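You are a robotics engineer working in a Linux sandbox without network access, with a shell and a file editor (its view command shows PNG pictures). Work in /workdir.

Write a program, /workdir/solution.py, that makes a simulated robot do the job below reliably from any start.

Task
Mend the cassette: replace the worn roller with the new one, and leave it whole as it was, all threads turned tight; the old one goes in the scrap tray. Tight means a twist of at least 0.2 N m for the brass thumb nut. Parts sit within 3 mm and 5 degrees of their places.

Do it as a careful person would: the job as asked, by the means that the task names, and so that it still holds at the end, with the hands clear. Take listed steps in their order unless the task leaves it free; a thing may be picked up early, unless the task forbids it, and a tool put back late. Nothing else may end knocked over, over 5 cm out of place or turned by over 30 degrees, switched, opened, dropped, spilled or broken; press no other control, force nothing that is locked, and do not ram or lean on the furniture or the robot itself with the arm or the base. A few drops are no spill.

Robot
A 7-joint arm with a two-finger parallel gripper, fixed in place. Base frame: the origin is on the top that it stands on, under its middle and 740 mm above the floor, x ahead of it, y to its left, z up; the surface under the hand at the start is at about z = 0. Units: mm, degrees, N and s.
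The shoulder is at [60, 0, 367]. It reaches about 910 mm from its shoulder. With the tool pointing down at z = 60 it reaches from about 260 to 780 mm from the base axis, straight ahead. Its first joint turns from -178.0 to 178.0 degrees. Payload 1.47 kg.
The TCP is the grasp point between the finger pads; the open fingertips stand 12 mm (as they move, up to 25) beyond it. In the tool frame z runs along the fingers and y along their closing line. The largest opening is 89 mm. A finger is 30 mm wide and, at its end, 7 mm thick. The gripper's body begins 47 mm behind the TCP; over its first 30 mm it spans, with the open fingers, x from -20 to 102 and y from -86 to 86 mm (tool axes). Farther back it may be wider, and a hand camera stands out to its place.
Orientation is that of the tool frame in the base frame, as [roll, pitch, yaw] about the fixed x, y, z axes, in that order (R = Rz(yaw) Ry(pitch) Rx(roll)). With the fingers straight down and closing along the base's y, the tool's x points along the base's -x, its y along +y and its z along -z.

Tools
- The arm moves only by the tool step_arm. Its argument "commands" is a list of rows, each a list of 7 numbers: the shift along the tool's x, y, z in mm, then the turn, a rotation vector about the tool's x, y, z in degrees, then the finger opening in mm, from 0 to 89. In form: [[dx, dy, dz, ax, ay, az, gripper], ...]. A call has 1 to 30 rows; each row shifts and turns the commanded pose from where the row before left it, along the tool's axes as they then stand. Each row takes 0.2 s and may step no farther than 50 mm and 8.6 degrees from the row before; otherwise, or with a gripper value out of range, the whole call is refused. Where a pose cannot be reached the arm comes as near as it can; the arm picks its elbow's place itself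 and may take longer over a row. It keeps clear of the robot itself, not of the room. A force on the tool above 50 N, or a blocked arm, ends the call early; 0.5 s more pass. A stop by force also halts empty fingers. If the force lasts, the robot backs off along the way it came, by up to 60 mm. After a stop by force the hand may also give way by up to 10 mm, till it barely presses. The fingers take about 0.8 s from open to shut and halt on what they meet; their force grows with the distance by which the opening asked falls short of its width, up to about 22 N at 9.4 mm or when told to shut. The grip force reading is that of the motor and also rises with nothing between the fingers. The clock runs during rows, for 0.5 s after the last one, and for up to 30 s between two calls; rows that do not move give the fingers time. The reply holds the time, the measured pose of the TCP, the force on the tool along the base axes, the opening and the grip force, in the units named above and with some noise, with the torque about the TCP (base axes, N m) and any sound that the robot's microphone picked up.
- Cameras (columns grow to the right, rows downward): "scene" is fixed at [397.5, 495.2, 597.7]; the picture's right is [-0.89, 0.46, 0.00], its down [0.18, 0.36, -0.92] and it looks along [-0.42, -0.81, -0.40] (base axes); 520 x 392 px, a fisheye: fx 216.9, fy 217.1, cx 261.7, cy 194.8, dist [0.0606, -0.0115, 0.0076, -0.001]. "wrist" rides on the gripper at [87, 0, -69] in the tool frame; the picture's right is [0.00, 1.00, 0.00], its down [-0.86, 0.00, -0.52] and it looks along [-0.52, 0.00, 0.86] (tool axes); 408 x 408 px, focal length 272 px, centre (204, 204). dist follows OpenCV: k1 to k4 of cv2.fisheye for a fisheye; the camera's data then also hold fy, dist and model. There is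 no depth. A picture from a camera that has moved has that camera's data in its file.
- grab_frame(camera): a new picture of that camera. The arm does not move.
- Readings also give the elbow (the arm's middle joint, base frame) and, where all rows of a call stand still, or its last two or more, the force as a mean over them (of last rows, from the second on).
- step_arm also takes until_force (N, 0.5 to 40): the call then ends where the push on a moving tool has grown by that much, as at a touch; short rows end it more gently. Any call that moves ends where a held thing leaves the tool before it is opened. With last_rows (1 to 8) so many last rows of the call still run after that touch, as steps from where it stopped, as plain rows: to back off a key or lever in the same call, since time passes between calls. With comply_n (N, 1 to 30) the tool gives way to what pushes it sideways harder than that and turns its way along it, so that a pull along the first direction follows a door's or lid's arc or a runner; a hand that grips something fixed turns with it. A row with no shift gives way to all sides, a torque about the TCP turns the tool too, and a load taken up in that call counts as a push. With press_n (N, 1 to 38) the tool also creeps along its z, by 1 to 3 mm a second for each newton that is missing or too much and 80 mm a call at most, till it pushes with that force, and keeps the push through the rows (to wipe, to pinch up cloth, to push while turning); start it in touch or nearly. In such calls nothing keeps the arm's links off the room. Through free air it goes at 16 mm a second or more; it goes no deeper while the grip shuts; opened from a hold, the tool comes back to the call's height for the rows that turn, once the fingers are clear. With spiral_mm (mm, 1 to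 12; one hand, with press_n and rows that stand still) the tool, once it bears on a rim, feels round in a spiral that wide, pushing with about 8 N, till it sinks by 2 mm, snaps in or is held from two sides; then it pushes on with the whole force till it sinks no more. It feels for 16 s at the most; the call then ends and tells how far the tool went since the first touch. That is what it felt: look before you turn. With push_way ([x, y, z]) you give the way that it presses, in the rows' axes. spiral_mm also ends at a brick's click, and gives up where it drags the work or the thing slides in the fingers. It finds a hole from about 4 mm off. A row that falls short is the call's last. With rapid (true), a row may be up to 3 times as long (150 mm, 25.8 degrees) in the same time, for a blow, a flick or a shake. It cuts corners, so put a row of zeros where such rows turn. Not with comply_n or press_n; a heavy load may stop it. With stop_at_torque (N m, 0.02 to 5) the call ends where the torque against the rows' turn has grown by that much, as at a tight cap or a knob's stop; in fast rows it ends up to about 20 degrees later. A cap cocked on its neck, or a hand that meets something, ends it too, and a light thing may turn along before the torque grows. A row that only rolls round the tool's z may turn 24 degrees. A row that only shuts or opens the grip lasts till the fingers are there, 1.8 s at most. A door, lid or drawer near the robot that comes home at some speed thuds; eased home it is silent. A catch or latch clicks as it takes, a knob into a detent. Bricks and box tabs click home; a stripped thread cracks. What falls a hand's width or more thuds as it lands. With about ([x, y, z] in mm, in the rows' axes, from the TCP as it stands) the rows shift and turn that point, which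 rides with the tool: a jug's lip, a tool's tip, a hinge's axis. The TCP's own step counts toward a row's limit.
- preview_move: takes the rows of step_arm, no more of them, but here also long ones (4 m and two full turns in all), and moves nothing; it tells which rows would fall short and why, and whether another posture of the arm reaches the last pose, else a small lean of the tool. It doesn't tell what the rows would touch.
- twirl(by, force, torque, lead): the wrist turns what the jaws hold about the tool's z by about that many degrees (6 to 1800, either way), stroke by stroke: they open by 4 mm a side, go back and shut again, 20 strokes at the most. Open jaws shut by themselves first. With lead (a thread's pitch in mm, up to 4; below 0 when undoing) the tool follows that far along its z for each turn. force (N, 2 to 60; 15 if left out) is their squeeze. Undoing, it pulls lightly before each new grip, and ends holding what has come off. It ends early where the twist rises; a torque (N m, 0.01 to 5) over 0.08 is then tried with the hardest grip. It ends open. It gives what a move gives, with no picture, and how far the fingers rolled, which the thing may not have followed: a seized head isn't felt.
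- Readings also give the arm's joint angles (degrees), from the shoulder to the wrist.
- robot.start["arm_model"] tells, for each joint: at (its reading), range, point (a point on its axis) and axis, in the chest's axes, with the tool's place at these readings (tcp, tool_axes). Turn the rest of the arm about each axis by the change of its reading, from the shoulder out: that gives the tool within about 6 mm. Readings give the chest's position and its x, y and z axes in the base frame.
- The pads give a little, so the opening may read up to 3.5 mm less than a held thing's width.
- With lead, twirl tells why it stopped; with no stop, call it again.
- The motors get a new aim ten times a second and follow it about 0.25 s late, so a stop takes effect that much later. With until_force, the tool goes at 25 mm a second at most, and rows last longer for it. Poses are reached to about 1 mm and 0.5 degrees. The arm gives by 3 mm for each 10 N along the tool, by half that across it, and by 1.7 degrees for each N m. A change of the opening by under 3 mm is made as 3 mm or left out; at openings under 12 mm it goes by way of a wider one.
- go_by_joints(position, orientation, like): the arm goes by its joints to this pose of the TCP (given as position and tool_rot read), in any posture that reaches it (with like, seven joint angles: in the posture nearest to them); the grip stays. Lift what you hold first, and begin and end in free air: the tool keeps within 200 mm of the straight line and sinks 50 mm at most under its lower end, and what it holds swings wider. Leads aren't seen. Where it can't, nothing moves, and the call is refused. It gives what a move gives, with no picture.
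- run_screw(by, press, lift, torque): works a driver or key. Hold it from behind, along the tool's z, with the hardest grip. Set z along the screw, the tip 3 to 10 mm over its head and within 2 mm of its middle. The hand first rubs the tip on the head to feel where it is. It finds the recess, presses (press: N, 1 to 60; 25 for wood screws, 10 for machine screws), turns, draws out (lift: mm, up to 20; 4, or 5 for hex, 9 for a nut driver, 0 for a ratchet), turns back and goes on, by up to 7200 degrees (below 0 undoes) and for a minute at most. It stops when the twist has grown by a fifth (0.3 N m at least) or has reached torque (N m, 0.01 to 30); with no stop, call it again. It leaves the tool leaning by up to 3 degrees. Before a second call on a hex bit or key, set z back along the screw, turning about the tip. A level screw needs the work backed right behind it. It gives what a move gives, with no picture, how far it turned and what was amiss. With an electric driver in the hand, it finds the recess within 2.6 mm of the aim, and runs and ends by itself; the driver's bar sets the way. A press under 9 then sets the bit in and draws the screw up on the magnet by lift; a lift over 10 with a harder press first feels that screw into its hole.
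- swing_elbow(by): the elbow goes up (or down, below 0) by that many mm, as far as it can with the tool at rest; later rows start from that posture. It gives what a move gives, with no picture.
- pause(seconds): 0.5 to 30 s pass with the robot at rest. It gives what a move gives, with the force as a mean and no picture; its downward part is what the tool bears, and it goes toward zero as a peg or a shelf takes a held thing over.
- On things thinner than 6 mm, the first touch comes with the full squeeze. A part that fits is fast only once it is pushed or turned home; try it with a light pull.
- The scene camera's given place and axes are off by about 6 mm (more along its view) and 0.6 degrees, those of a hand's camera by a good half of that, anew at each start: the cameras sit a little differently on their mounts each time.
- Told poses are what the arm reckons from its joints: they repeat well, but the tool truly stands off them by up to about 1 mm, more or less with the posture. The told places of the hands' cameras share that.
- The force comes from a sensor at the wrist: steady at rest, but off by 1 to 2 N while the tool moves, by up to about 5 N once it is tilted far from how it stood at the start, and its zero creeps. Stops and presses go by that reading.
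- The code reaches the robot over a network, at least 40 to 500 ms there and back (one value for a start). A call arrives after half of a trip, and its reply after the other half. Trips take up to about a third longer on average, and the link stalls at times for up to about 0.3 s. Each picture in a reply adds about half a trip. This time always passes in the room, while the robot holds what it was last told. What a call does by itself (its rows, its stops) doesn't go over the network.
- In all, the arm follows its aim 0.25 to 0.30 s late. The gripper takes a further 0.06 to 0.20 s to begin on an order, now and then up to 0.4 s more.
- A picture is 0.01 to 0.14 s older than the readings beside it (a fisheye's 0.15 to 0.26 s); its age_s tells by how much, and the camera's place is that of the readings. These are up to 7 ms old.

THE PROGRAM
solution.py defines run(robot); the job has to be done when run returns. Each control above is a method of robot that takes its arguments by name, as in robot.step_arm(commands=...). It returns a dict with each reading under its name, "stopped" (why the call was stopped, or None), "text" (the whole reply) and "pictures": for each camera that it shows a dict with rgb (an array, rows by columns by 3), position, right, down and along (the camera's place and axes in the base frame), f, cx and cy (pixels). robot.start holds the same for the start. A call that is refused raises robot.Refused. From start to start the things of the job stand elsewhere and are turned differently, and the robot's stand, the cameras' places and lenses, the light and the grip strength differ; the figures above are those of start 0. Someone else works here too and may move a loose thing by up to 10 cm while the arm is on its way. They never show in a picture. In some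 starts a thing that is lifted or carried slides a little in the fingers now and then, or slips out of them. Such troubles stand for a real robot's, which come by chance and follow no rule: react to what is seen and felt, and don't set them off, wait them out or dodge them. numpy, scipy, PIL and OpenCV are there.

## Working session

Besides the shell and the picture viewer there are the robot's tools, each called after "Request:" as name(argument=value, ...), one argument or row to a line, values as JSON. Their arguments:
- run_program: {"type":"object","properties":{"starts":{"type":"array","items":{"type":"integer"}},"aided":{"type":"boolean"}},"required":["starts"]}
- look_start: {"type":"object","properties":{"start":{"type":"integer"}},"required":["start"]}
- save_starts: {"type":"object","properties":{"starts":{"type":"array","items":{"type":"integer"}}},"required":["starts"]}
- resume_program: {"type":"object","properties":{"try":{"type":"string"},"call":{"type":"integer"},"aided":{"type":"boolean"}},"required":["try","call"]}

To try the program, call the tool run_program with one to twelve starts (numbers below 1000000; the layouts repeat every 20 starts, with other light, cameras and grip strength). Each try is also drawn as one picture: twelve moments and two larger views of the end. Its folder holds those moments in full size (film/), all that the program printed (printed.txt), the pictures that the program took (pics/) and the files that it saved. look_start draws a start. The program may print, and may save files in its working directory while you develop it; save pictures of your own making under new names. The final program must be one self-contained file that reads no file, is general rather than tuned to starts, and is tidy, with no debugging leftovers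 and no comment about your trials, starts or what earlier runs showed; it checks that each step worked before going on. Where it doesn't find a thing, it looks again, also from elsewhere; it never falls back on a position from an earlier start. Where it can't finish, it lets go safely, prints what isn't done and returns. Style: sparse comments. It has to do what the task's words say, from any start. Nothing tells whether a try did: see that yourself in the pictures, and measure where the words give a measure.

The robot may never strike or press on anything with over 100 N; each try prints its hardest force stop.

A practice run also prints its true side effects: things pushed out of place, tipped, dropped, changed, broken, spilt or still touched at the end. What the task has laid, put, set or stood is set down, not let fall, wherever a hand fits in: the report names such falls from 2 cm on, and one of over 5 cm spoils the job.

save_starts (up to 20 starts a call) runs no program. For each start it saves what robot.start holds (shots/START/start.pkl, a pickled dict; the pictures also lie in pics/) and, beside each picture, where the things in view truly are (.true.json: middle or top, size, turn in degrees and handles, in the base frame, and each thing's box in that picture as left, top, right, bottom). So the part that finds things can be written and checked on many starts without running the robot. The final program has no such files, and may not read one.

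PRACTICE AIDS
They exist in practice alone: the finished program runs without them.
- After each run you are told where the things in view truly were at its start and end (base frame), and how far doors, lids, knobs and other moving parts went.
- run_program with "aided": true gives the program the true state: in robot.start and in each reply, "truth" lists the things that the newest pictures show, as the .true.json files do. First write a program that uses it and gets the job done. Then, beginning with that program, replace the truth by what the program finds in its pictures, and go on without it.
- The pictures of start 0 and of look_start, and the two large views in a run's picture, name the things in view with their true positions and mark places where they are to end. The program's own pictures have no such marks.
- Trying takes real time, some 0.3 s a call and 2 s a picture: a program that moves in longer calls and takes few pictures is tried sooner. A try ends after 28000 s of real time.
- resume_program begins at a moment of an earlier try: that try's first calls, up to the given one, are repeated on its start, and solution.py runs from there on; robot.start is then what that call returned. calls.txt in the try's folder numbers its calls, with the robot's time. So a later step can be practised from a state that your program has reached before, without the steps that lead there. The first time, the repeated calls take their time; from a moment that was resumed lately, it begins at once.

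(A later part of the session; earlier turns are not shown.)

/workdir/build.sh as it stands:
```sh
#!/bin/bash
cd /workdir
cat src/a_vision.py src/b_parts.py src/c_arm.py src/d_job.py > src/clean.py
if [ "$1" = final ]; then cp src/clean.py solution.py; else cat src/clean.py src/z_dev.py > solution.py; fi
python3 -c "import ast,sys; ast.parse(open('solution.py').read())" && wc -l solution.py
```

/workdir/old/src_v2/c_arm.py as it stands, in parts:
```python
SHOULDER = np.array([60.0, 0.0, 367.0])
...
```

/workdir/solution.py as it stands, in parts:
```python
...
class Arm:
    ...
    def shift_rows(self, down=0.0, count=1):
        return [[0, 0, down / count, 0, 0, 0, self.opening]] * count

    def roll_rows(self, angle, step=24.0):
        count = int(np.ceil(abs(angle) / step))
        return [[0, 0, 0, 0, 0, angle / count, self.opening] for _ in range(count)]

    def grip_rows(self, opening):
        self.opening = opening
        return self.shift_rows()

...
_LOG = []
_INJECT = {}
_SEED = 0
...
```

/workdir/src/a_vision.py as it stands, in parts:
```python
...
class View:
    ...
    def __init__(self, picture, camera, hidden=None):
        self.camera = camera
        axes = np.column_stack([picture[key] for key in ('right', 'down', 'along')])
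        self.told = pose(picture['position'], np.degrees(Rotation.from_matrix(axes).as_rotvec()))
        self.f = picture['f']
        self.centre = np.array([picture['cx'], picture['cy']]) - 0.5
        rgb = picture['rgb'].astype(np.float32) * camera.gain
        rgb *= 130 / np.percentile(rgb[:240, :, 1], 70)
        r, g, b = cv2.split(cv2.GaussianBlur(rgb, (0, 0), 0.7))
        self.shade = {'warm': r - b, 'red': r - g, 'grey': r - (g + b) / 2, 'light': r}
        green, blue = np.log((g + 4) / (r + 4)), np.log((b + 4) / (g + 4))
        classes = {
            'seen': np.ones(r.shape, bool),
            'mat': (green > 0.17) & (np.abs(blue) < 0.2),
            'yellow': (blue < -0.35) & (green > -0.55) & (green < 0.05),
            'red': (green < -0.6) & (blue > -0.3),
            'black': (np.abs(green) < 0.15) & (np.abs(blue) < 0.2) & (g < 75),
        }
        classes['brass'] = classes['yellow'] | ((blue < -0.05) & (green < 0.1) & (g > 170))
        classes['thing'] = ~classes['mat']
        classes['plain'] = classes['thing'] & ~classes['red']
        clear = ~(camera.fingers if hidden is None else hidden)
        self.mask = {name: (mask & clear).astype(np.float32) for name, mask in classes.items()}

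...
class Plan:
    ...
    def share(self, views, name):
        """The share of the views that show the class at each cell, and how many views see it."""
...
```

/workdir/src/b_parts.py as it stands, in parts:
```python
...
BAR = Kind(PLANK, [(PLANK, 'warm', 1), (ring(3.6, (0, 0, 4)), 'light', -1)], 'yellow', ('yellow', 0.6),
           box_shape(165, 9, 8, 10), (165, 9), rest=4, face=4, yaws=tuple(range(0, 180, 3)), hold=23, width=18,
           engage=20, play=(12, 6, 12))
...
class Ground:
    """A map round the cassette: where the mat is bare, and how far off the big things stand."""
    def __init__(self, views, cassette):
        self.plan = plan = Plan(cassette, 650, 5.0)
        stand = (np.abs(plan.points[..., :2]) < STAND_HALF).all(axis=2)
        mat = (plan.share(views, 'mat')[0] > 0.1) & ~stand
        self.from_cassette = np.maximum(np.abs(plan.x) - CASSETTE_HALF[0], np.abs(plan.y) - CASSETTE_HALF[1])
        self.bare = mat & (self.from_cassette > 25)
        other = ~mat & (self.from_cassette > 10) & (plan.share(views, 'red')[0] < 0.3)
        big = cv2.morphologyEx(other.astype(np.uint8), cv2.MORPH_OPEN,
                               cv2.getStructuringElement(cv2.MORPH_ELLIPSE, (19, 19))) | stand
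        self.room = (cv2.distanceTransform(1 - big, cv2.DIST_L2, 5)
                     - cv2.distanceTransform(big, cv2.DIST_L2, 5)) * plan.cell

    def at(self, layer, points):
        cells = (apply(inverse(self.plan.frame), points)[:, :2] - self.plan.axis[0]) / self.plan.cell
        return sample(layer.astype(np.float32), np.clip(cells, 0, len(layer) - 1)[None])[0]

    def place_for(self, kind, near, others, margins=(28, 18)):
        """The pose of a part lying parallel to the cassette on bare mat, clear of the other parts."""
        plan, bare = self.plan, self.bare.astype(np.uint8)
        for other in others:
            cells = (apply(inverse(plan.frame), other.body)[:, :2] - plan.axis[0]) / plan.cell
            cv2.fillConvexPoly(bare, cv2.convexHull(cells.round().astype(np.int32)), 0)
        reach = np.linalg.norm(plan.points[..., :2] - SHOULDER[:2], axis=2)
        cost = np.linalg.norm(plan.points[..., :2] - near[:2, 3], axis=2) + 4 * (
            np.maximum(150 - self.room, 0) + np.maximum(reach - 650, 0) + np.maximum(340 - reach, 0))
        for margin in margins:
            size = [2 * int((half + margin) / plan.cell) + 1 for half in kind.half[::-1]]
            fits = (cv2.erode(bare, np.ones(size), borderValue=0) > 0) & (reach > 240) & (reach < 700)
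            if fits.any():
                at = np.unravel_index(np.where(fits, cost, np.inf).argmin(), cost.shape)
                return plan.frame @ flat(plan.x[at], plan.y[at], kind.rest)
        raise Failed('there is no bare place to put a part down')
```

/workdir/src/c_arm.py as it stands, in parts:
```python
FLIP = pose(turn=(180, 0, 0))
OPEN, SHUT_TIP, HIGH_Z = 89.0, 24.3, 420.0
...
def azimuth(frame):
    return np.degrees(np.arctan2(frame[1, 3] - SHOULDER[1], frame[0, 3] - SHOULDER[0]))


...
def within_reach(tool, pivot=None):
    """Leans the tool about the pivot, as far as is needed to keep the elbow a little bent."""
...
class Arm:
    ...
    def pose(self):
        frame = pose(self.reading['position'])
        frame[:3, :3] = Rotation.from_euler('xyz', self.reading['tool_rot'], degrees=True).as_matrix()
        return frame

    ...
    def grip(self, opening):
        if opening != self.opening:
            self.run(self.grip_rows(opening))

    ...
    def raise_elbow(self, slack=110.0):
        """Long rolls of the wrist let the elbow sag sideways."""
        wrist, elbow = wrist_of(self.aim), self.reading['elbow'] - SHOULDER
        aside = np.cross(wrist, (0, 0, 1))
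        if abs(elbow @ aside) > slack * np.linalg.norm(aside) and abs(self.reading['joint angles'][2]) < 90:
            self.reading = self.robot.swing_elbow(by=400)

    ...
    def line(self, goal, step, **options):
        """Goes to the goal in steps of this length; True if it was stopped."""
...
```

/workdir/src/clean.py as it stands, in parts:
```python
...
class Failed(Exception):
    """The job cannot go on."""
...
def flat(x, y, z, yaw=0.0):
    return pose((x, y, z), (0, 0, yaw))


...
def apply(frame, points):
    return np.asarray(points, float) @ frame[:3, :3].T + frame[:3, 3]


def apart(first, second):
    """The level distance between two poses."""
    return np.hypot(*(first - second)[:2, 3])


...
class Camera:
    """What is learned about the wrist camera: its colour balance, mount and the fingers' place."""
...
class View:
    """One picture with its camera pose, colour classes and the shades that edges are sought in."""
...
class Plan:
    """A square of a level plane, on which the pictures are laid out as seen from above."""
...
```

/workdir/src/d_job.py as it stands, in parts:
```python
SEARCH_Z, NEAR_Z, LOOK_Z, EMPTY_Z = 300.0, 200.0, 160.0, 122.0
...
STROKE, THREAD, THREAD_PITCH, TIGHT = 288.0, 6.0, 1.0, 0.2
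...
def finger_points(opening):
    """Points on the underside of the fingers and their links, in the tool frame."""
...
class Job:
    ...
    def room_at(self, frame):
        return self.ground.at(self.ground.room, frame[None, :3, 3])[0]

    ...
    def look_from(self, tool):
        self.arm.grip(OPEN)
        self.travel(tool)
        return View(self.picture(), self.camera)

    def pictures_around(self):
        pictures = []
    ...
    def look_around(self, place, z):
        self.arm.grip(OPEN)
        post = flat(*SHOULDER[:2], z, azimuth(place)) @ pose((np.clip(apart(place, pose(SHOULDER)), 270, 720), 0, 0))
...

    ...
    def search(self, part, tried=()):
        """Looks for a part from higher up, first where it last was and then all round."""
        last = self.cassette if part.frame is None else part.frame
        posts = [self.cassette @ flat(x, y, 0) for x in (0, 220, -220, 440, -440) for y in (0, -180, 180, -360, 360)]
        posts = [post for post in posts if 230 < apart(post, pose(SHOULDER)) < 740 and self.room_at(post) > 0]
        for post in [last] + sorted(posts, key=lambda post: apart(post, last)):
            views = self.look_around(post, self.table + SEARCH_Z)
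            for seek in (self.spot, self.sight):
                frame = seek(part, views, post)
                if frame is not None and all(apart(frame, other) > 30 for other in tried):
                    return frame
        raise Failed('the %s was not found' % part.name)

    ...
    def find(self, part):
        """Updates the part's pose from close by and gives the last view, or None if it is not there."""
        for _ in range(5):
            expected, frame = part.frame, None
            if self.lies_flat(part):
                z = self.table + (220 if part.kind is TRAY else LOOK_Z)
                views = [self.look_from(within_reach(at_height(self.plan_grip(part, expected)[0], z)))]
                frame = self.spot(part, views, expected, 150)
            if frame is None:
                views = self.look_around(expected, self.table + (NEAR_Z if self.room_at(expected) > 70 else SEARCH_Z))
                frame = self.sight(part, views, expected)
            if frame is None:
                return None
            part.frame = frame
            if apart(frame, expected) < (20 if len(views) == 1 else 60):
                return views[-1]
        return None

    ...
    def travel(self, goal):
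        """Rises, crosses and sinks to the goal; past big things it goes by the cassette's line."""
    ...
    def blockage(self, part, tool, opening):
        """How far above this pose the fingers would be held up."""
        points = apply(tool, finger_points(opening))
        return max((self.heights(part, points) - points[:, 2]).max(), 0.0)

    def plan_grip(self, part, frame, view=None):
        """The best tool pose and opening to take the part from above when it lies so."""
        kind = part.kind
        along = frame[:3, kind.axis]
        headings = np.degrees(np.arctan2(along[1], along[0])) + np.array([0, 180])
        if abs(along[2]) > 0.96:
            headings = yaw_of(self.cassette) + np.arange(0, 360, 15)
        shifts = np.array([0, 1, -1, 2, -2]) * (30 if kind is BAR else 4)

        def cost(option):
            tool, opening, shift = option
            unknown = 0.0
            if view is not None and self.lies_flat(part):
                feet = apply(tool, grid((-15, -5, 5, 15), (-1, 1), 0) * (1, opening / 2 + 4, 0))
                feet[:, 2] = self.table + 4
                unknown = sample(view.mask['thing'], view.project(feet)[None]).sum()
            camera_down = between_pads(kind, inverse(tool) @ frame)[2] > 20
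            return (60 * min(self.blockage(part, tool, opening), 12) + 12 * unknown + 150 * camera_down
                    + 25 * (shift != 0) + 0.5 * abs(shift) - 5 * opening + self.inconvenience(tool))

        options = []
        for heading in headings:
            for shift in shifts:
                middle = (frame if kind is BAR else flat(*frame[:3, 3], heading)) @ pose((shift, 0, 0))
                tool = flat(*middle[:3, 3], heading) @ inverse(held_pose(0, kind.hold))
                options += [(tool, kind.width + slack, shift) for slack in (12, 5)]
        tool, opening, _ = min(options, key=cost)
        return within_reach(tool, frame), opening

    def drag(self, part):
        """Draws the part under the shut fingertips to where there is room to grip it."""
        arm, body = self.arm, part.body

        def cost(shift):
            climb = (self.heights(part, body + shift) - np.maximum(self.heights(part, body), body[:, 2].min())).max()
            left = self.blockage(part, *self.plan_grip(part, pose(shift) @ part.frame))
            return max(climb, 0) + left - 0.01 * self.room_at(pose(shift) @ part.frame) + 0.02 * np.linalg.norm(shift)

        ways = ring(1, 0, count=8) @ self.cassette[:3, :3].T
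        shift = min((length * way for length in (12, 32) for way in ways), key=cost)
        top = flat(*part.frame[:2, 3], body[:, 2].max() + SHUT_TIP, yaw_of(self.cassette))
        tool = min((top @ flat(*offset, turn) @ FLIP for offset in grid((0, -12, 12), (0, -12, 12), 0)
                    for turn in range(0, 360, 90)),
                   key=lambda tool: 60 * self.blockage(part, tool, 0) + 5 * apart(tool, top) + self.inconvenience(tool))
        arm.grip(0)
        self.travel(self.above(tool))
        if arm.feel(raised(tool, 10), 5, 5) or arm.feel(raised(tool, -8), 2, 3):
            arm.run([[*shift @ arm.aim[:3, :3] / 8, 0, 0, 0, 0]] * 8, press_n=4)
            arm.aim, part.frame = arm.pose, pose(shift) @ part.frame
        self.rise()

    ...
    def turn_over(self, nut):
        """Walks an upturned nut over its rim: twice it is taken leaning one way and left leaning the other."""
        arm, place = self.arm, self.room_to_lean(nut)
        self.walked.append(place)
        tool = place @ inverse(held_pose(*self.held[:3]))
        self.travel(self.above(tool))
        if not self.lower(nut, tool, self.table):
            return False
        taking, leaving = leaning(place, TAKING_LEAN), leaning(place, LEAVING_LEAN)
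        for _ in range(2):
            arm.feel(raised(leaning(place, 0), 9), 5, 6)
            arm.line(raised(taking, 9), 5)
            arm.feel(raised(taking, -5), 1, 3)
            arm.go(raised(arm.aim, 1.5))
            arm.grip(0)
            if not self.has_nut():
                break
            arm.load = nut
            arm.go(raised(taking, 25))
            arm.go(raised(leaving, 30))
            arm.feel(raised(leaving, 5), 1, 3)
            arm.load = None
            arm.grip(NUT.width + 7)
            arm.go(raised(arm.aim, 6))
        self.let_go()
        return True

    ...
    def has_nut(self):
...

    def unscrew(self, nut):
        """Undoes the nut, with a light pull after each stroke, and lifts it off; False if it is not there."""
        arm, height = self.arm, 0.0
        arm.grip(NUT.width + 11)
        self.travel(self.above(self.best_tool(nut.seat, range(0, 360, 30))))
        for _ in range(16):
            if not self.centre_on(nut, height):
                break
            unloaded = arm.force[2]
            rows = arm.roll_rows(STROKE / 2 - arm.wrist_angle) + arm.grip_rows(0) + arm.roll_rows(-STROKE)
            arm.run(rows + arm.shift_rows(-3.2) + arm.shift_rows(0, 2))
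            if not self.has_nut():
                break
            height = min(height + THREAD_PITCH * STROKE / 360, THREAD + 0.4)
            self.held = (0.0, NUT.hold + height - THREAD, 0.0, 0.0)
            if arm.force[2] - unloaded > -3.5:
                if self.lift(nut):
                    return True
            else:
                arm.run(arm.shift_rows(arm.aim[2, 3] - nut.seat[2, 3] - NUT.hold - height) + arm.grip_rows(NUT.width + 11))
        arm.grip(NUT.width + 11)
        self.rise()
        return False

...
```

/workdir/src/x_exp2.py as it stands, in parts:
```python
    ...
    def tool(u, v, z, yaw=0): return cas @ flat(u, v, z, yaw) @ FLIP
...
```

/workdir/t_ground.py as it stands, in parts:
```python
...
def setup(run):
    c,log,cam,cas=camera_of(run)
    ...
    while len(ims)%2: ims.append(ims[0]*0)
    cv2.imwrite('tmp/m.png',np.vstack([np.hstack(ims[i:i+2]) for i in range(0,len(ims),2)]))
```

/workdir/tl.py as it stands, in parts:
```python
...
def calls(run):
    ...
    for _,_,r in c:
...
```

```bash
cd /workdir && cat > ed.py <<'EOF'
def sub(path,old,new):
    path='/workdir/src/'+path
    s=open(path).read(); assert s.count(old)==1,(path,old,s.count(old)); open(path,'w').write(s.replace(old,new))
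EOF
python3 - <<'EOF'
from ed import sub
sub('d_job.py','''        """How far above this pose the fingers would be held up."""
        points = apply(tool, finger_points(opening))
''','''        """How far above this pose the fingers would be held up, when open or as they close."""
        closed = min(opening, np.ptp(part.body @ tool[:3, 1]))
        points = apply(tool, np.vstack([finger_points(opening), finger_points(closed)]))
''')
sub('d_job.py',"""        shifts = np.array([0, 1, -1, 2, -2]) * (30 if kind is BAR else 4)
""","""        shifts = (0, 21, -21, 35, -35, 60, -60) if kind is BAR else (0, 4, -4, 8, -8)
""")
sub('d_job.py',"""                options += [(tool, kind.width + slack, shift) for slack in (12, 5)]
""","""                options += [(tool, np.ptp(part.body @ tool[:3, 1]) + slack, shift) for slack in (12, 5)]
""")
sub('d_job.py',"""        shift = min((length * way for length in (12, 32) for way in ways), key=cost)
""","""        shift = min((length * way for length in (7, 13, 20, 32) for way in ways), key=cost)
""")
sub('d_job.py',"""            arm.run([[*shift @ arm.aim[:3, :3] / 8, 0, 0, 0, 0]] * 8, press_n=4)
""","""            stroke = shift @ arm.aim[:3, :3] * (1 + 3 / np.linalg.norm(shift))
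            arm.run([[*stroke / 8, 0, 0, 0, 0]] * 8, press_n=4)
""")
sub('d_job.py',"""        self.arm.grip(OPEN)
        post = flat(*SHOULDER[:2], z, azimuth(place)) @ pose((np.clip(apart(place, pose(SHOULDER)), 270, 720), 0, 0))
        self.travel(within_reach(post @ flat(0, 0, 0, -np.clip(self.arm.wrist_angle, -100, 100)) @ FLIP))
""","""        self.arm.grip(OPEN)
        post = place if self.ground is None else self.ground.post_near(place)
        yaw = azimuth(post) - np.clip(self.arm.wrist_angle, -100, 100)
        self.travel(within_reach(flat(*post[:2, 3], z, yaw) @ FLIP))
""")
sub('d_job.py',"""self.look_around(expected, self.table + (NEAR_Z if self.room_at(expected) > 70 else SEARCH_Z))""","""self.look_around(expected, self.table + NEAR_Z)""")
sub('d_job.py',"""        posts = [post for post in posts if 230 < apart(post, pose(SHOULDER)) < 740 and self.room_at(post) > 0]
""","""        posts = [post for post in posts if apart(post, self.ground.post_near(post)) < 130]
""")
sub('b_parts.py','''    def place_for(self''','''    def cheapest(self, cost):
        at = np.unravel_index(cost.argmin(), cost.shape)
        return self.plan.frame @ flat(self.plan.x[at], self.plan.y[at], 0)

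    def post_near(self, place):
        """The nearest place in reach over which the hand has room to turn right round."""
        cramped = np.maximum(120 - self.room, 0) + np.maximum(np.abs(self.reach - 495) - 225, 0)
        return self.cheapest(self.distance_to(place) + 5 * cramped)

    def place_for(self''')
sub('b_parts.py','''    def at(self, layer, points):''','''    def distance_to(self, frame):
        return np.linalg.norm(self.plan.points[..., :2] - frame[:2, 3], axis=2)

    def at(self, layer, points):''')
sub('b_parts.py','''                     - cv2.distanceTransform(big, cv2.DIST_L2, 5)) * plan.cell
''','''                     - cv2.distanceTransform(big, cv2.DIST_L2, 5)) * plan.cell
        self.reach = self.distance_to(pose(SHOULDER))
''')
sub('b_parts.py','''        plan, bare = self.plan, self.bare.astype(np.uint8)
''','''        plan, reach, bare = self.plan, self.reach, self.bare.astype(np.uint8)
''')
sub('b_parts.py','''        reach = np.linalg.norm(plan.points[..., :2] - SHOULDER[:2], axis=2)
        cost = np.linalg.norm(plan.points[..., :2] - near[:2, 3], axis=2) + 4 * (
''','''        cost = self.distance_to(near) + 4 * (
''')
sub('b_parts.py','''                at = np.unravel_index(np.where(fits, cost, np.inf).argmin(), cost.shape)
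                return plan.frame @ flat(plan.x[at], plan.y[at], kind.rest)
''','''                return self.cheapest(np.where(fits, cost, np.inf)) @ flat(0, 0, kind.rest)
''')
sub('c_arm.py','''        for _ in range(2):
            if not self.line(goal, 25.0 if self.load else 42.0):
                return
            self.raise_elbow()
''','''        start = self.aim.copy()
        for _ in range(2):
            if not self.line(goal, 25.0 if self.load else 42.0):
                return
            if self.reading['stopped']:
                self.line(start, 15)
                raise Failed('the arm met something on its way')
            self.raise_elbow()
''')
EOF
./build.sh; cat > t_post.py <<'EOF'
from t_ground import *
ims=[]
for run in sys.argv[1:]:
    c,log,cam,cas,wide,close=setup(run)
    g=Ground(wide,cas)
    P=Plan(flat(300,200,0),650,2.5)
    pts=P.points.reshape(-1,3)
    room=np.concatenate([g.at(g.room,pts[k:k+30000]) for k in range(0,len(pts),30000)]).reshape(P.x.shape)
    bare=np.concatenate([g.at(g.bare,pts[k:k+30000]) for k in range(0,len(pts),30000)]).reshape(P.x.shape)
    im=np.dstack([bare*120,bare*160+(np.abs(room-120)<2)*90,(room<0)*200]).astype(np.uint8)
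    px=lambda f:(int((f[0,3]-300+650)/2.5),int((f[1,3]-200+650)/2.5))
    for x in (0,220,-220,440,-440):
        for y in (0,-180,180,-360,360):
            p=cas@flat(x,y,0); q=g.post_near(p)
            if apart(p,q)<130: cv2.line(im,px(p),px(q),(255,255,255)); cv2.circle(im,px(q),4,(0,255,255),-1)
    cv2.circle(im,px(flat(0,0,0)),5,(255,255,255),-1)
    im=im[::-1].copy(); cv2.putText(im,run+' room %.0f'%g.at(g.room,cas[None,:3,3])[0],(5,15),0,.5,(0,255,255)); ims.append(im)
while len(ims)%3: ims.append(ims[0]*0)
cv2.imwrite('tmp/m.png',np.vstack([np.hstack(ims[i:i+3]) for i in range(0,len(ims),3)]))
EOF
python3 t_post.py 022_start8 022_start7 022_start4 022_start3 022_start1 021_start0 021_start12 021_start15 020_start2
```

```text
1591 solution.py
```

View /workdir/tmp/m.png

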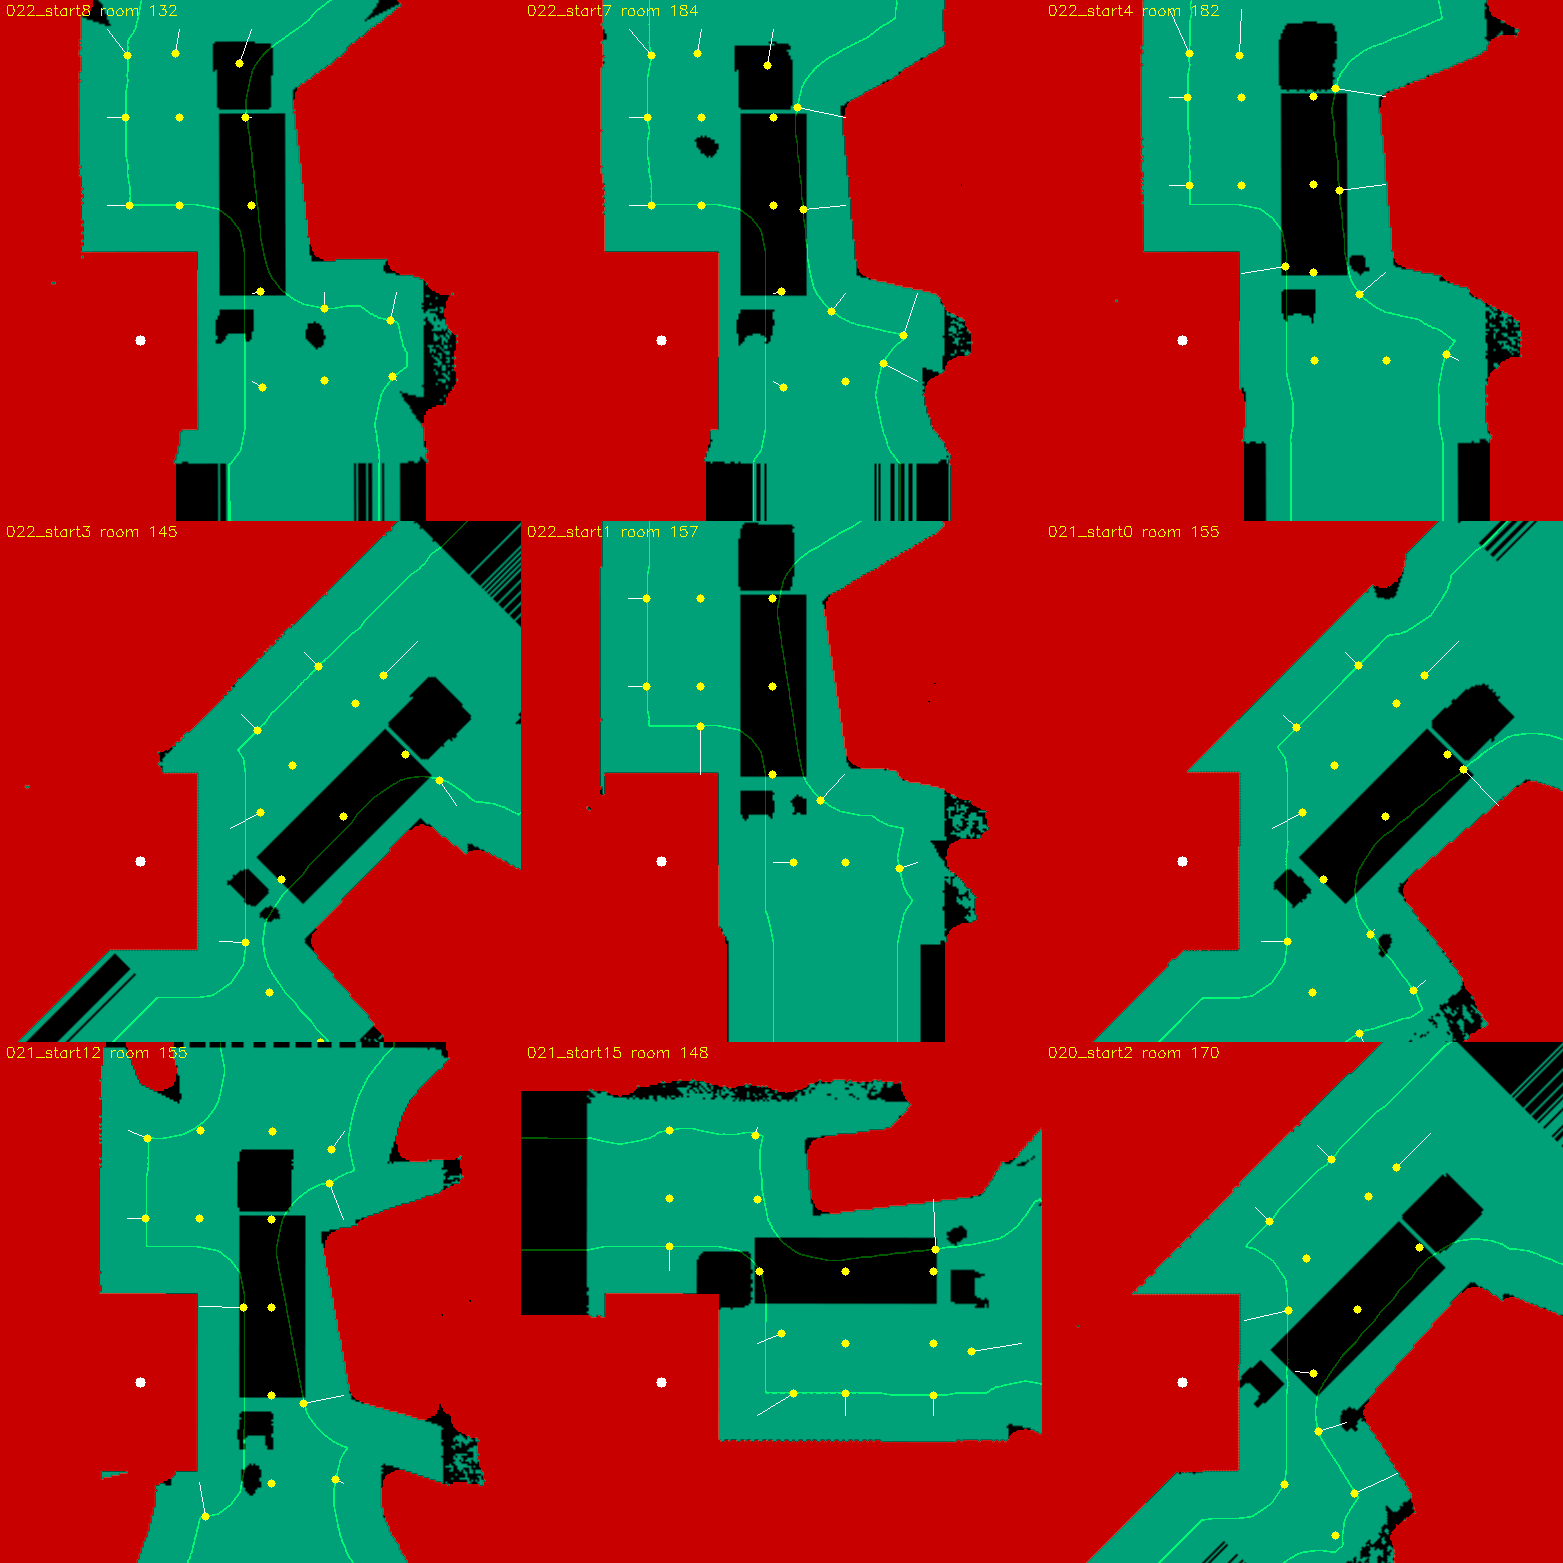

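```bash
cd /workdir && cat > t_tmp.py <<'EOF'
from t_ground import *
rows=[]
for run in sys.argv[1:]:
    c,log,cam,cas,wide,close=setup(run)
    pics=[r['pictures']['wrist'] for n,_,r in c if n=='grab_frame'][:8]
    best=sorted(range(8),key=lambda k:-wide[k].pose[0,2])[:2]
    row=[]
    for k in best:
        im=pics[k]['rgb'][...,::-1].copy(); m=im.copy(); m[wide[k].mask['mat']>0]=(0,255,0); row+=[im,m]
    rows.append(np.hstack(row))
cv2.imwrite('tmp/m.png',np.vstack(rows))
EOF
python3 t_tmp.py 022_start8 022_start4 022_start1
```

```text
(no output)
```

View /workdir/tmp/m.png

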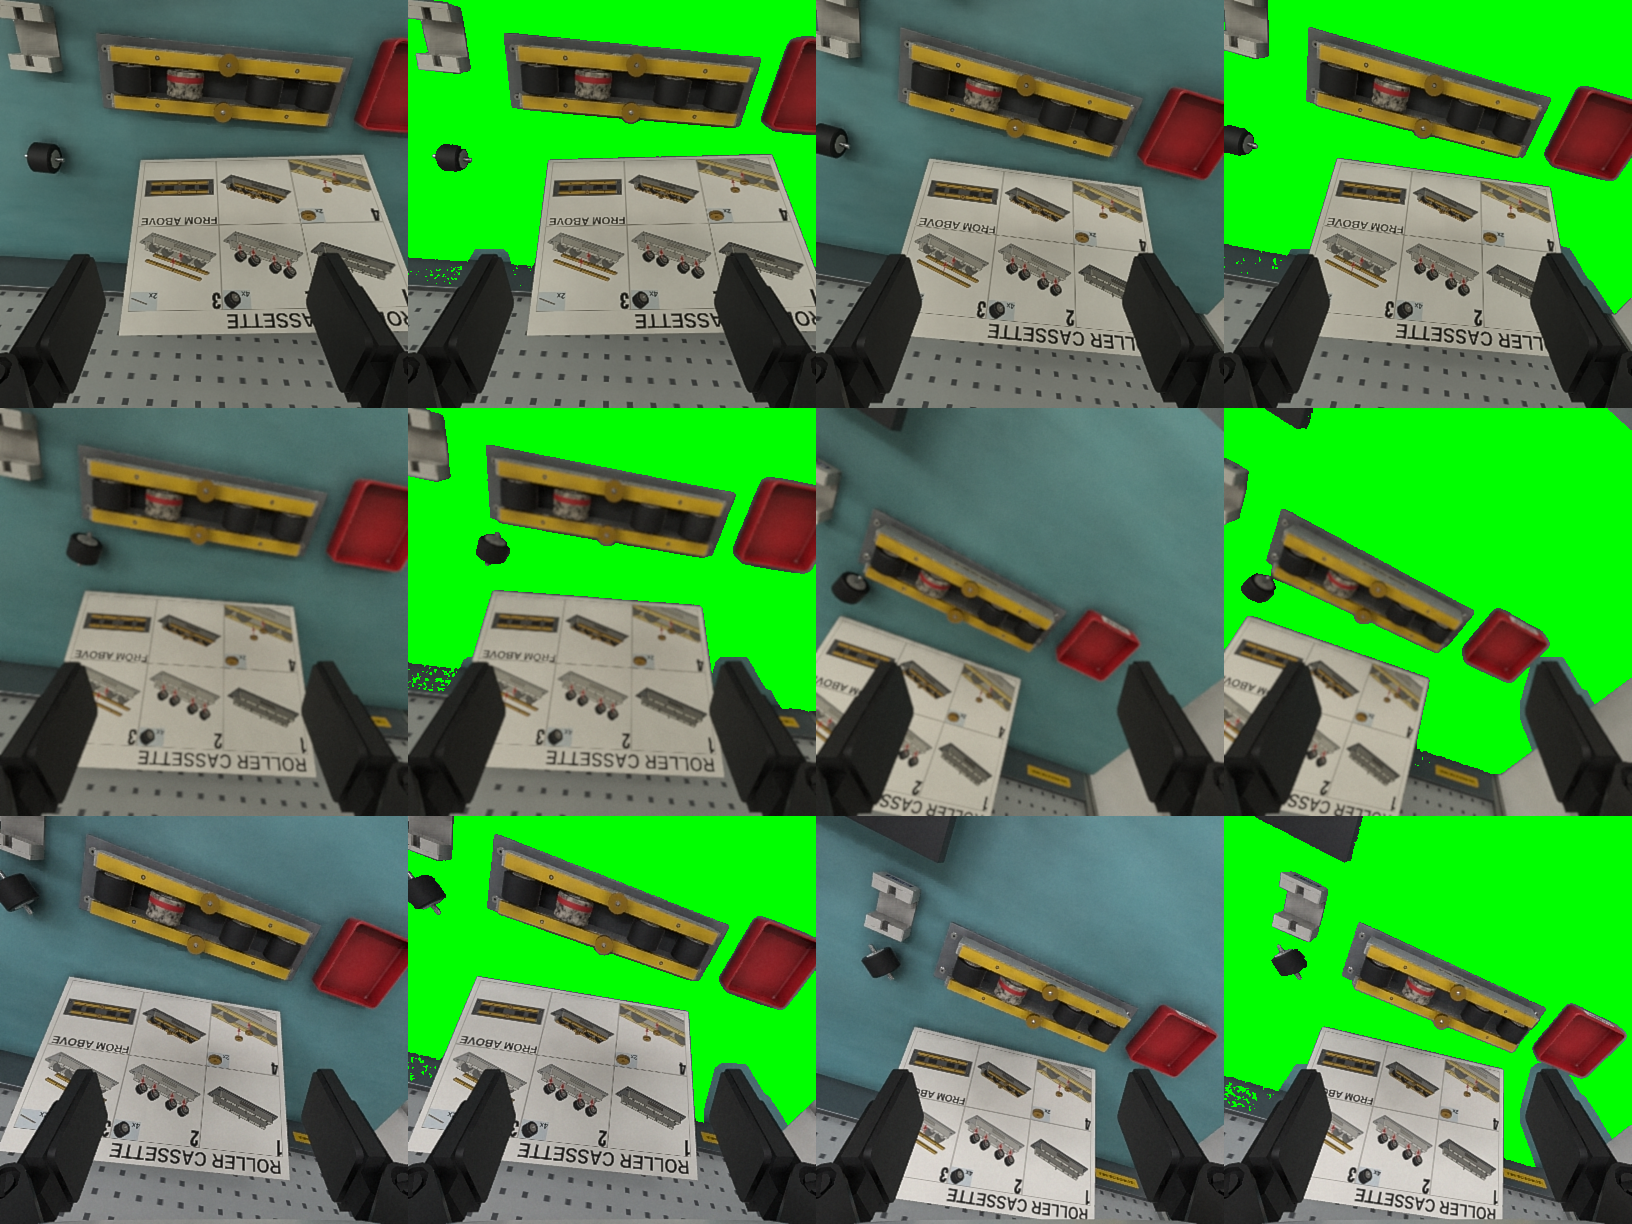

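```bash
cd /workdir && cat > t_tmp.py <<'EOF'
from t_ground import *
import os
rows=[]
runs=sys.argv[1:]
for run in runs:
    c=calls(run)
    pics=[r['pictures']['wrist'] for n,_,r in c if n=='grab_frame'][:8]
    cam=Camera(pics[:4]); G=[];D=[];N=[]
    for p in pics:
        v=View(p,cam)
        rgb=p['rgb'].astype(np.float32)*cam.gain; rgb*=130/np.percentile(rgb[:240,:,1],70)
        r,g,b=cv2.split(cv2.GaussianBlur(rgb,(0,0),.7)); green=np.log((g+4)/(r+4))
        m=v.mask['mat']>0; solid=cv2.erode(cv2.morphologyEx(m.astype(np.uint8),cv2.MORPH_OPEN,np.ones((15,15))),np.ones((5,5)))>0
        speck=m&~(cv2.dilate(solid.astype(np.uint8),np.ones((13,13)))>0)
        G.append(np.c_[green[solid],(g-r)[solid]]); N.append(np.c_[green[speck],(g-r)[speck]])
    G=np.vstack(G);N=np.vstack(N)
    print(run,'mat green',np.percentile(G[:,0],[.1,1,50]),'diff',np.percentile(G[:,1],[.1,1,50]),'| speck',len(N),np.percentile(N[:,0],[50,90]),np.percentile(N[:,1],[50,90]))
EOF
python3 t_tmp.py $(ls runs | grep -E '^(01[2-9]|02)' | awk -F_start '!s[$2]++' | while read r; do [ -f runs/$r/calls.pkl ] && echo $r; done)
```

```text
013_start12 mat green [0.2  0.22 0.34] diff [15.41 19.62 34.68] | speck 2254 [0.27 0.31] [17.56 23.24]
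013_start19 mat green [0.2  0.22 0.32] diff [ 6.86 12.14 31.78] | speck 5319 [0.26 0.35] [19.16 35.35]
014_start0 mat green [0.23 0.25 0.34] diff [12.84 16.48 35.32] | speck 4809 [0.3  0.36] [22.69 32.34]
014_start10 mat green [0.19 0.23 0.34] diff [ 7.6  12.71 34.64] | speck 5454 [0.21 0.3 ] [18.13 34.72]
014_start15 mat green [0.2  0.22 0.34] diff [ 8.53 14.78 34.98] | speck 6426 [0.21 0.31] [18.3  33.08]
014_start2 mat green [0.21 0.22 0.32] diff [12.15 16.   31.77] | speck 3288 [0.28 0.32] [19.74 23.49]
014_start5 mat green [0.23 0.27 0.35] diff [12.73 16.93 36.94] | speck 3690 [0.31 0.34] [20.85 29.99]
014_start6 mat green [0.22 0.24 0.33] diff [12.16 16.53 33.76] | speck 7416 [0.27 0.34] [16.97 29.24]
015_start4 mat green [0.22 0.25 0.33] diff [14.18 18.83 35.24] | speck 3032 [0.29 0.32] [20.28 29.53]
022_start1 mat green [0.21 0.24 0.33] diff [13.87 17.88 34.21] | speck 3771 [0.29 0.35] [21.16 31.73]
022_start3 mat green [0.21 0.23 0.33] diff [11.53 14.79 31.87] | speck 2748 [0.26 0.31] [15.94 24.47]
022_start7 mat green [0.2  0.23 0.32] diff [12.28 15.49 32.73] | speck 2563 [0.28 0.31] [20.23 28.24]
022_start8 mat green [0.21 0.24 0.32] diff [13.22 16.3  33.13] | speck 2775 [0.29 0.33] [20.91 28.39]
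```

```bash
cd /workdir && python3 - <<'EOF'
from ed import sub
sub('a_vision.py',"'mat': (green > 0.17)","'mat': (green > 0.2)")
sub('b_parts.py',"""        mat = (plan.share(views, 'mat')[0] > 0.1) & ~stand
""","""        mat = ndimage.median_filter(plan.share(views, 'mat')[0] > 0.1, 5) & ~stand
""")
EOF
./build.sh; python3 t_post.py 022_start8 022_start7 022_start4 022_start3 022_start1 021_start0 021_start12 021_start15 020_start2
```

```text
1591 solution.py
```

View /workdir/tmp/m.png

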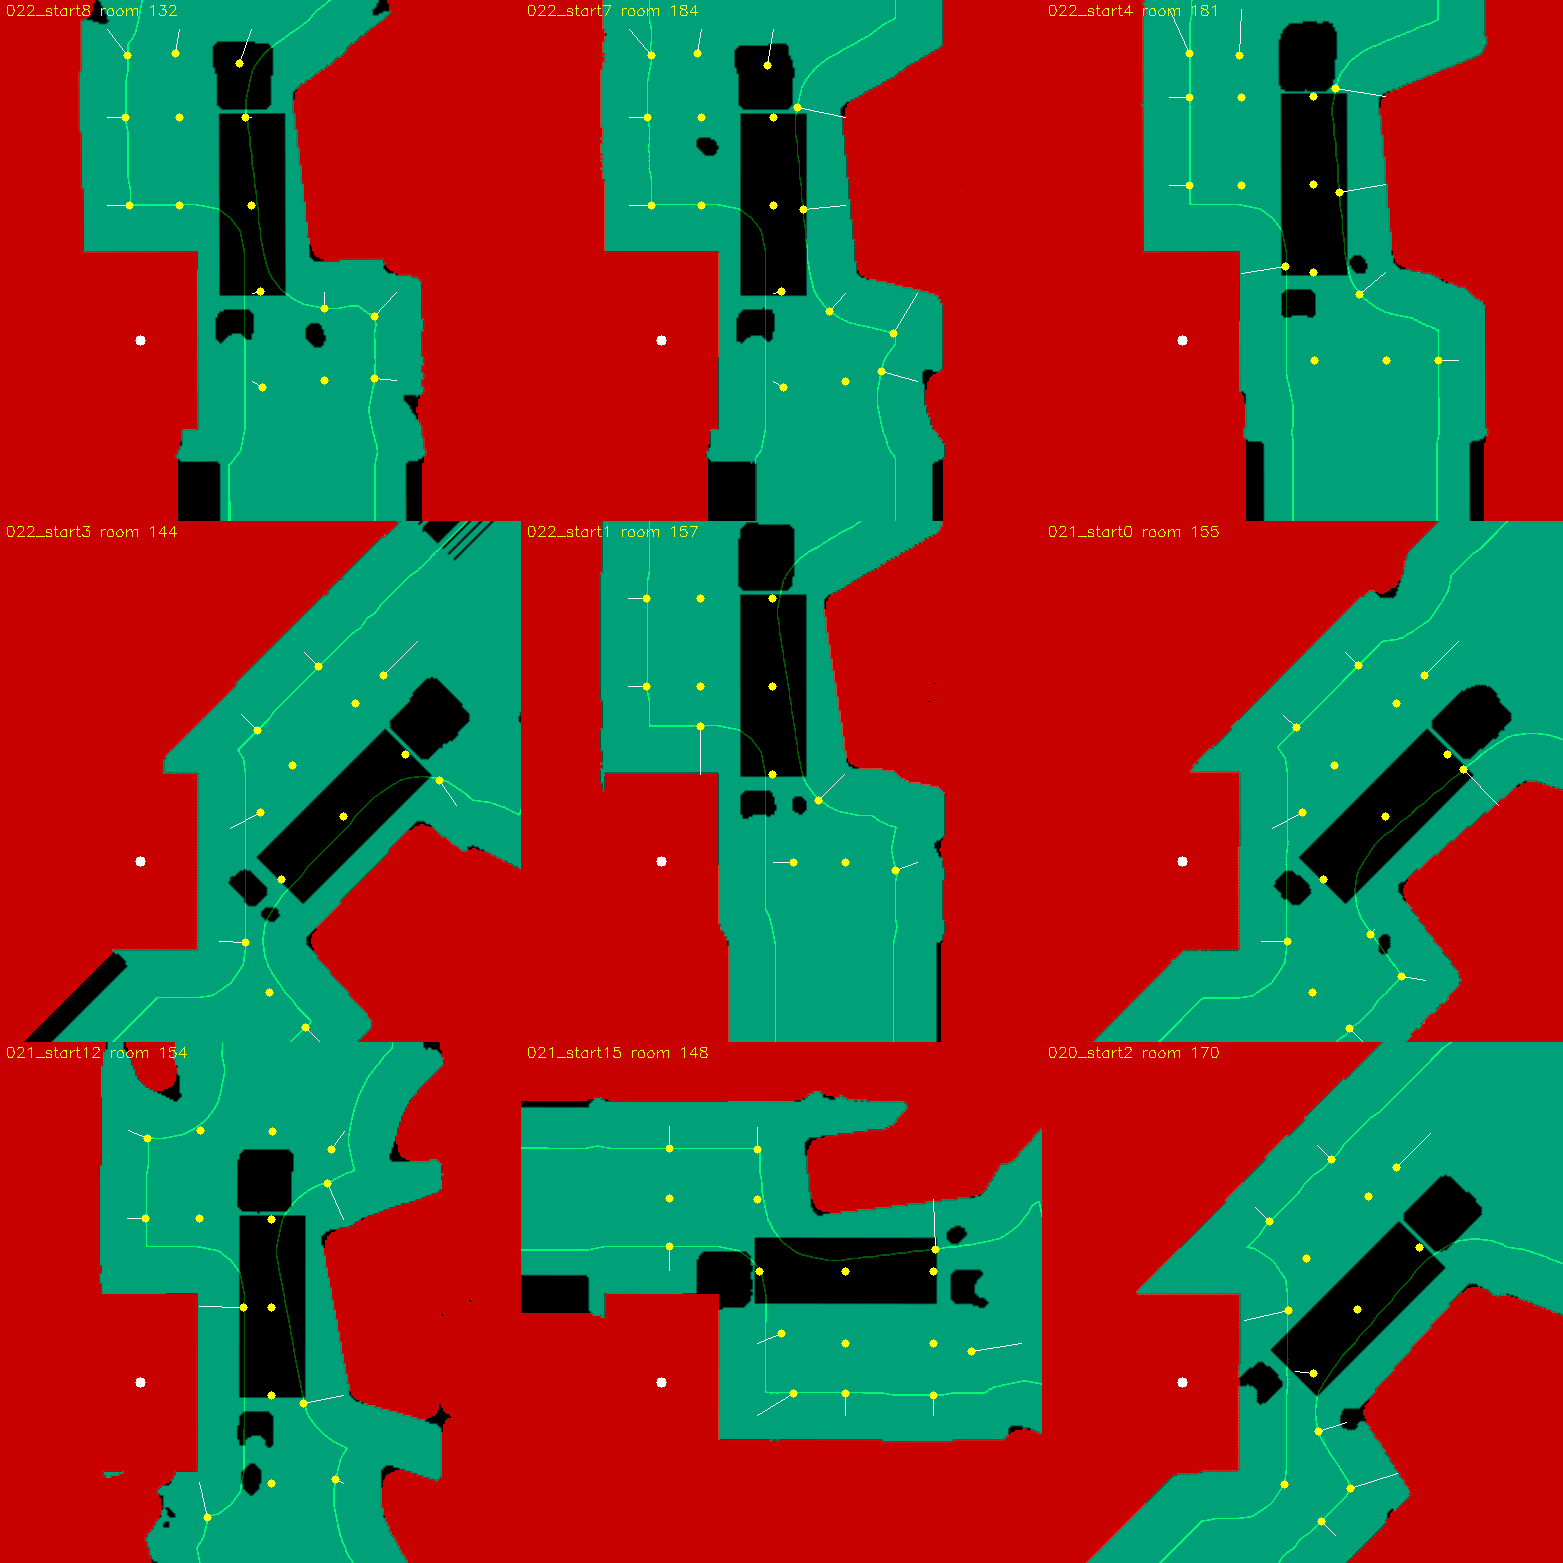

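```bash
cd /workdir && python3 - <<'EOF'
from ed import sub
sub('b_parts.py',"np.maximum(120 - self.room, 0)","np.maximum(135 - self.room, 0)")
sub('d_job.py',"""            rows = arm.roll_rows(STROKE / 2 - arm.wrist_angle) + arm.grip_rows(0) + arm.roll_rows(-STROKE)
            arm.run(rows + arm.shift_rows(-3.2) + arm.shift_rows(0, 2))
            if not self.has_nut():
""","""            arm.run(arm.roll_rows(STROKE / 2 - arm.wrist_angle) + arm.grip_rows(0))
            if self.has_nut():
                arm.run(arm.roll_rows(-STROKE) + arm.shift_rows(-3.2) + arm.shift_rows(0, 2))
            if not self.has_nut():
""")
EOF
./build.sh; sed -i "s/^_INJECT = {}/_INJECT = {'nut':.6,'bar':.6,'roller':0}/" solution.py
```

```text
1592 solution.py
```

Request:
run_program(
  starts=[4,7,12],
  aided=true,
)

```text
start 4: the program ran to its end; ended at 525 s after 336 calls; force stops 0; side effects: none; picture: runs/023_start4/film.png
truly, at the start (base frame, mm): roller middle [330.0, 530.0, 44.0], turned -90.0 degrees; roller middle [330.0, 450.0, 44.0], turned -90.0 degrees; roller middle [431.0, 200.0, 27.0], turned 72.0 degrees; roller middle [330.0, 250.0, 44.0], turned -90.0 degrees; keeper bar middle [298.0, 390.0, 54.0], turned -90.0 degrees; keeper bar middle [362.0, 390.0, 54.0], turned -90.0 degrees; brass thumb nut middle [298.0, 390.0, 64.0], turned -90.0 degrees; brass thumb nut middle [362.0, 390.0, 64.0], turned -90.0 degrees; worn roller middle [330.0, 330.0, 44.0], turned -90.0 degrees; scrap tray top [310.0, 690.0, 4.0], turned -90.0 degrees
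truly, at the end (base frame, mm): roller middle [330.0, 530.0, 44.0], turned -90.0 degrees; roller middle [330.0, 451.0, 44.0], turned -90.0 degrees; roller middle [431.0, 200.0, 27.0], turned 72.0 degrees; roller middle [330.0, 250.0, 44.0], turned -90.0 degrees; keeper bar middle [298.0, 390.0, 54.0], turned -90.0 degrees; keeper bar middle [363.0, 391.0, 54.0], turned -90.0 degrees; brass thumb nut middle [205.0, 390.0, 6.0], turned 19.0 degrees; brass thumb nut middle [325.0, 395.0, 14.0], turned 109.0 degrees; worn roller middle [330.0, 330.0, 44.0], turned -90.0 degrees; scrap tray top [310.0, 690.0, 4.0], turned -90.0 degrees; leaflet middle [605.0, 406.0, 133.0], turned -85.0 degrees; roller stand middle [290.0, 100.0, 20.0], turned -90.0 degrees; scrap tray middle [310.0, 690.0, 20.0], turned -90.0 degrees
Stopped: the thumb nut could not be picked up. Not done: take off the thumb nuts; take off the keeper bars; put the worn roller in the tray; put in the new roller; put back the keeper bars; screw on the thumb nuts; check the cassette.

start 7: the program ran to its end; ended at 1128 s after 628 calls; force stops 0; side effects: none; picture: runs/023_start7/film.png
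truly, at the start (base frame, mm): roller middle [280.0, 480.0, 44.0], turned -90.0 degrees; roller middle [280.0, 400.0, 44.0], turned -90.0 degrees; roller middle [127.0, 476.0, 27.0], turned 22.0 degrees; roller middle [280.0, 200.0, 44.0], turned -90.0 degrees; keeper bar middle [248.0, 340.0, 54.0], turned -90.0 degrees; keeper bar middle [312.0, 340.0, 54.0], turned -90.0 degrees; brass thumb nut middle [248.0, 340.0, 64.0], turned -90.0 degrees; brass thumb nut middle [312.0, 340.0, 64.0], turned -90.0 degrees; worn roller middle [280.0, 280.0, 44.0], turned -90.0 degrees; scrap tray top [260.0, 640.0, 4.0], turned -90.0 degrees; leaflet middle [563.0, 382.0, 133.0], turned -85.0 degrees
truly, at the end (base frame, mm): roller middle [280.0, 480.0, 44.0], turned -90.0 degrees; roller middle [280.0, 400.0, 44.0], turned -90.0 degrees; roller middle [280.0, 280.0, 44.0], turned -90.0 degrees; roller middle [280.0, 200.0, 44.0], turned -90.0 degrees; keeper bar middle [248.0, 341.0, 54.0], turned -90.0 degrees; keeper bar middle [312.0, 340.0, 54.0], turned -90.0 degrees; brass thumb nut middle [248.0, 340.0, 64.0], turned 57.0 degrees; brass thumb nut middle [312.0, 340.0, 64.0], turned -34.0 degrees; worn roller middle [256.0, 639.0, 31.0], turned -90.0 degrees; scrap tray middle [260.0, 640.0, 20.0], turned -90.0 degrees; leaflet middle [563.0, 382.0, 133.0], turned -85.0 degrees
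Done. Twists: 0.36 and 0.32 N m.

start 12: the program ran to its end; ended at 759 s after 456 calls; force stops 0; side effects: none; picture: runs/023_start12/film.png
truly, at the start (base frame, mm): roller middle [330.0, 330.0, 44.0], turned -90.0 degrees; roller middle [330.0, 250.0, 44.0], turned -90.0 degrees; roller middle [280.0, -207.0, 27.0], turned 51.0 degrees; roller middle [330.0, 50.0, 44.0], turned -90.0 degrees; keeper bar middle [298.0, 190.0, 54.0], turned -90.0 degrees; keeper bar middle [362.0, 190.0, 54.0], turned -90.0 degrees; brass thumb nut middle [298.0, 190.0, 64.0], turned -90.0 degrees; brass thumb nut middle [362.0, 190.0, 64.0], turned -90.0 degrees; worn roller middle [330.0, 130.0, 44.0], turned -90.0 degrees; scrap tray top [310.0, 490.0, 4.0], turned -90.0 degrees; scrap tray middle [310.0, 490.0, 20.0], turned -90.0 degrees; leaflet middle [581.0, 186.0, 133.0], turned -79.0 degrees
truly, at the end (base frame, mm): roller middle [330.0, 330.0, 44.0], turned -90.0 degrees; roller middle [330.0, 251.0, 44.0], turned -90.0 degrees; roller middle [280.0, -207.0, 27.0], turned 51.0 degrees; roller middle [330.0, 50.0, 44.0], turned -90.0 degrees; keeper bar middle [298.0, 190.0, 54.0], turned -90.0 degrees; keeper bar middle [363.0, 190.0, 54.0], turned -90.0 degrees; brass thumb nut middle [206.0, 351.0, 6.0], turned -109.0 degrees; brass thumb nut middle [325.0, 195.0, 14.0], turned 55.0 degrees; worn roller middle [330.0, 130.0, 44.0], turned -90.0 degrees; scrap tray top [310.0, 490.0, 4.0], turned -90.0 degrees; leaflet middle [592.0, 186.0, 133.0], turned -81.0 degrees; roller stand middle [290.0, -100.0, 20.0], turned -90.0 degrees; scrap tray middle [310.0, 490.0, 20.0], turned -90.0 degrees
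Stopped: the thumb nut could not be picked up. Not done: take off the thumb nuts; take off the keeper bars; put the worn roller in the tray; put in the new roller; put back the keeper bars; screw on the thumb nuts; check the cassette.
```

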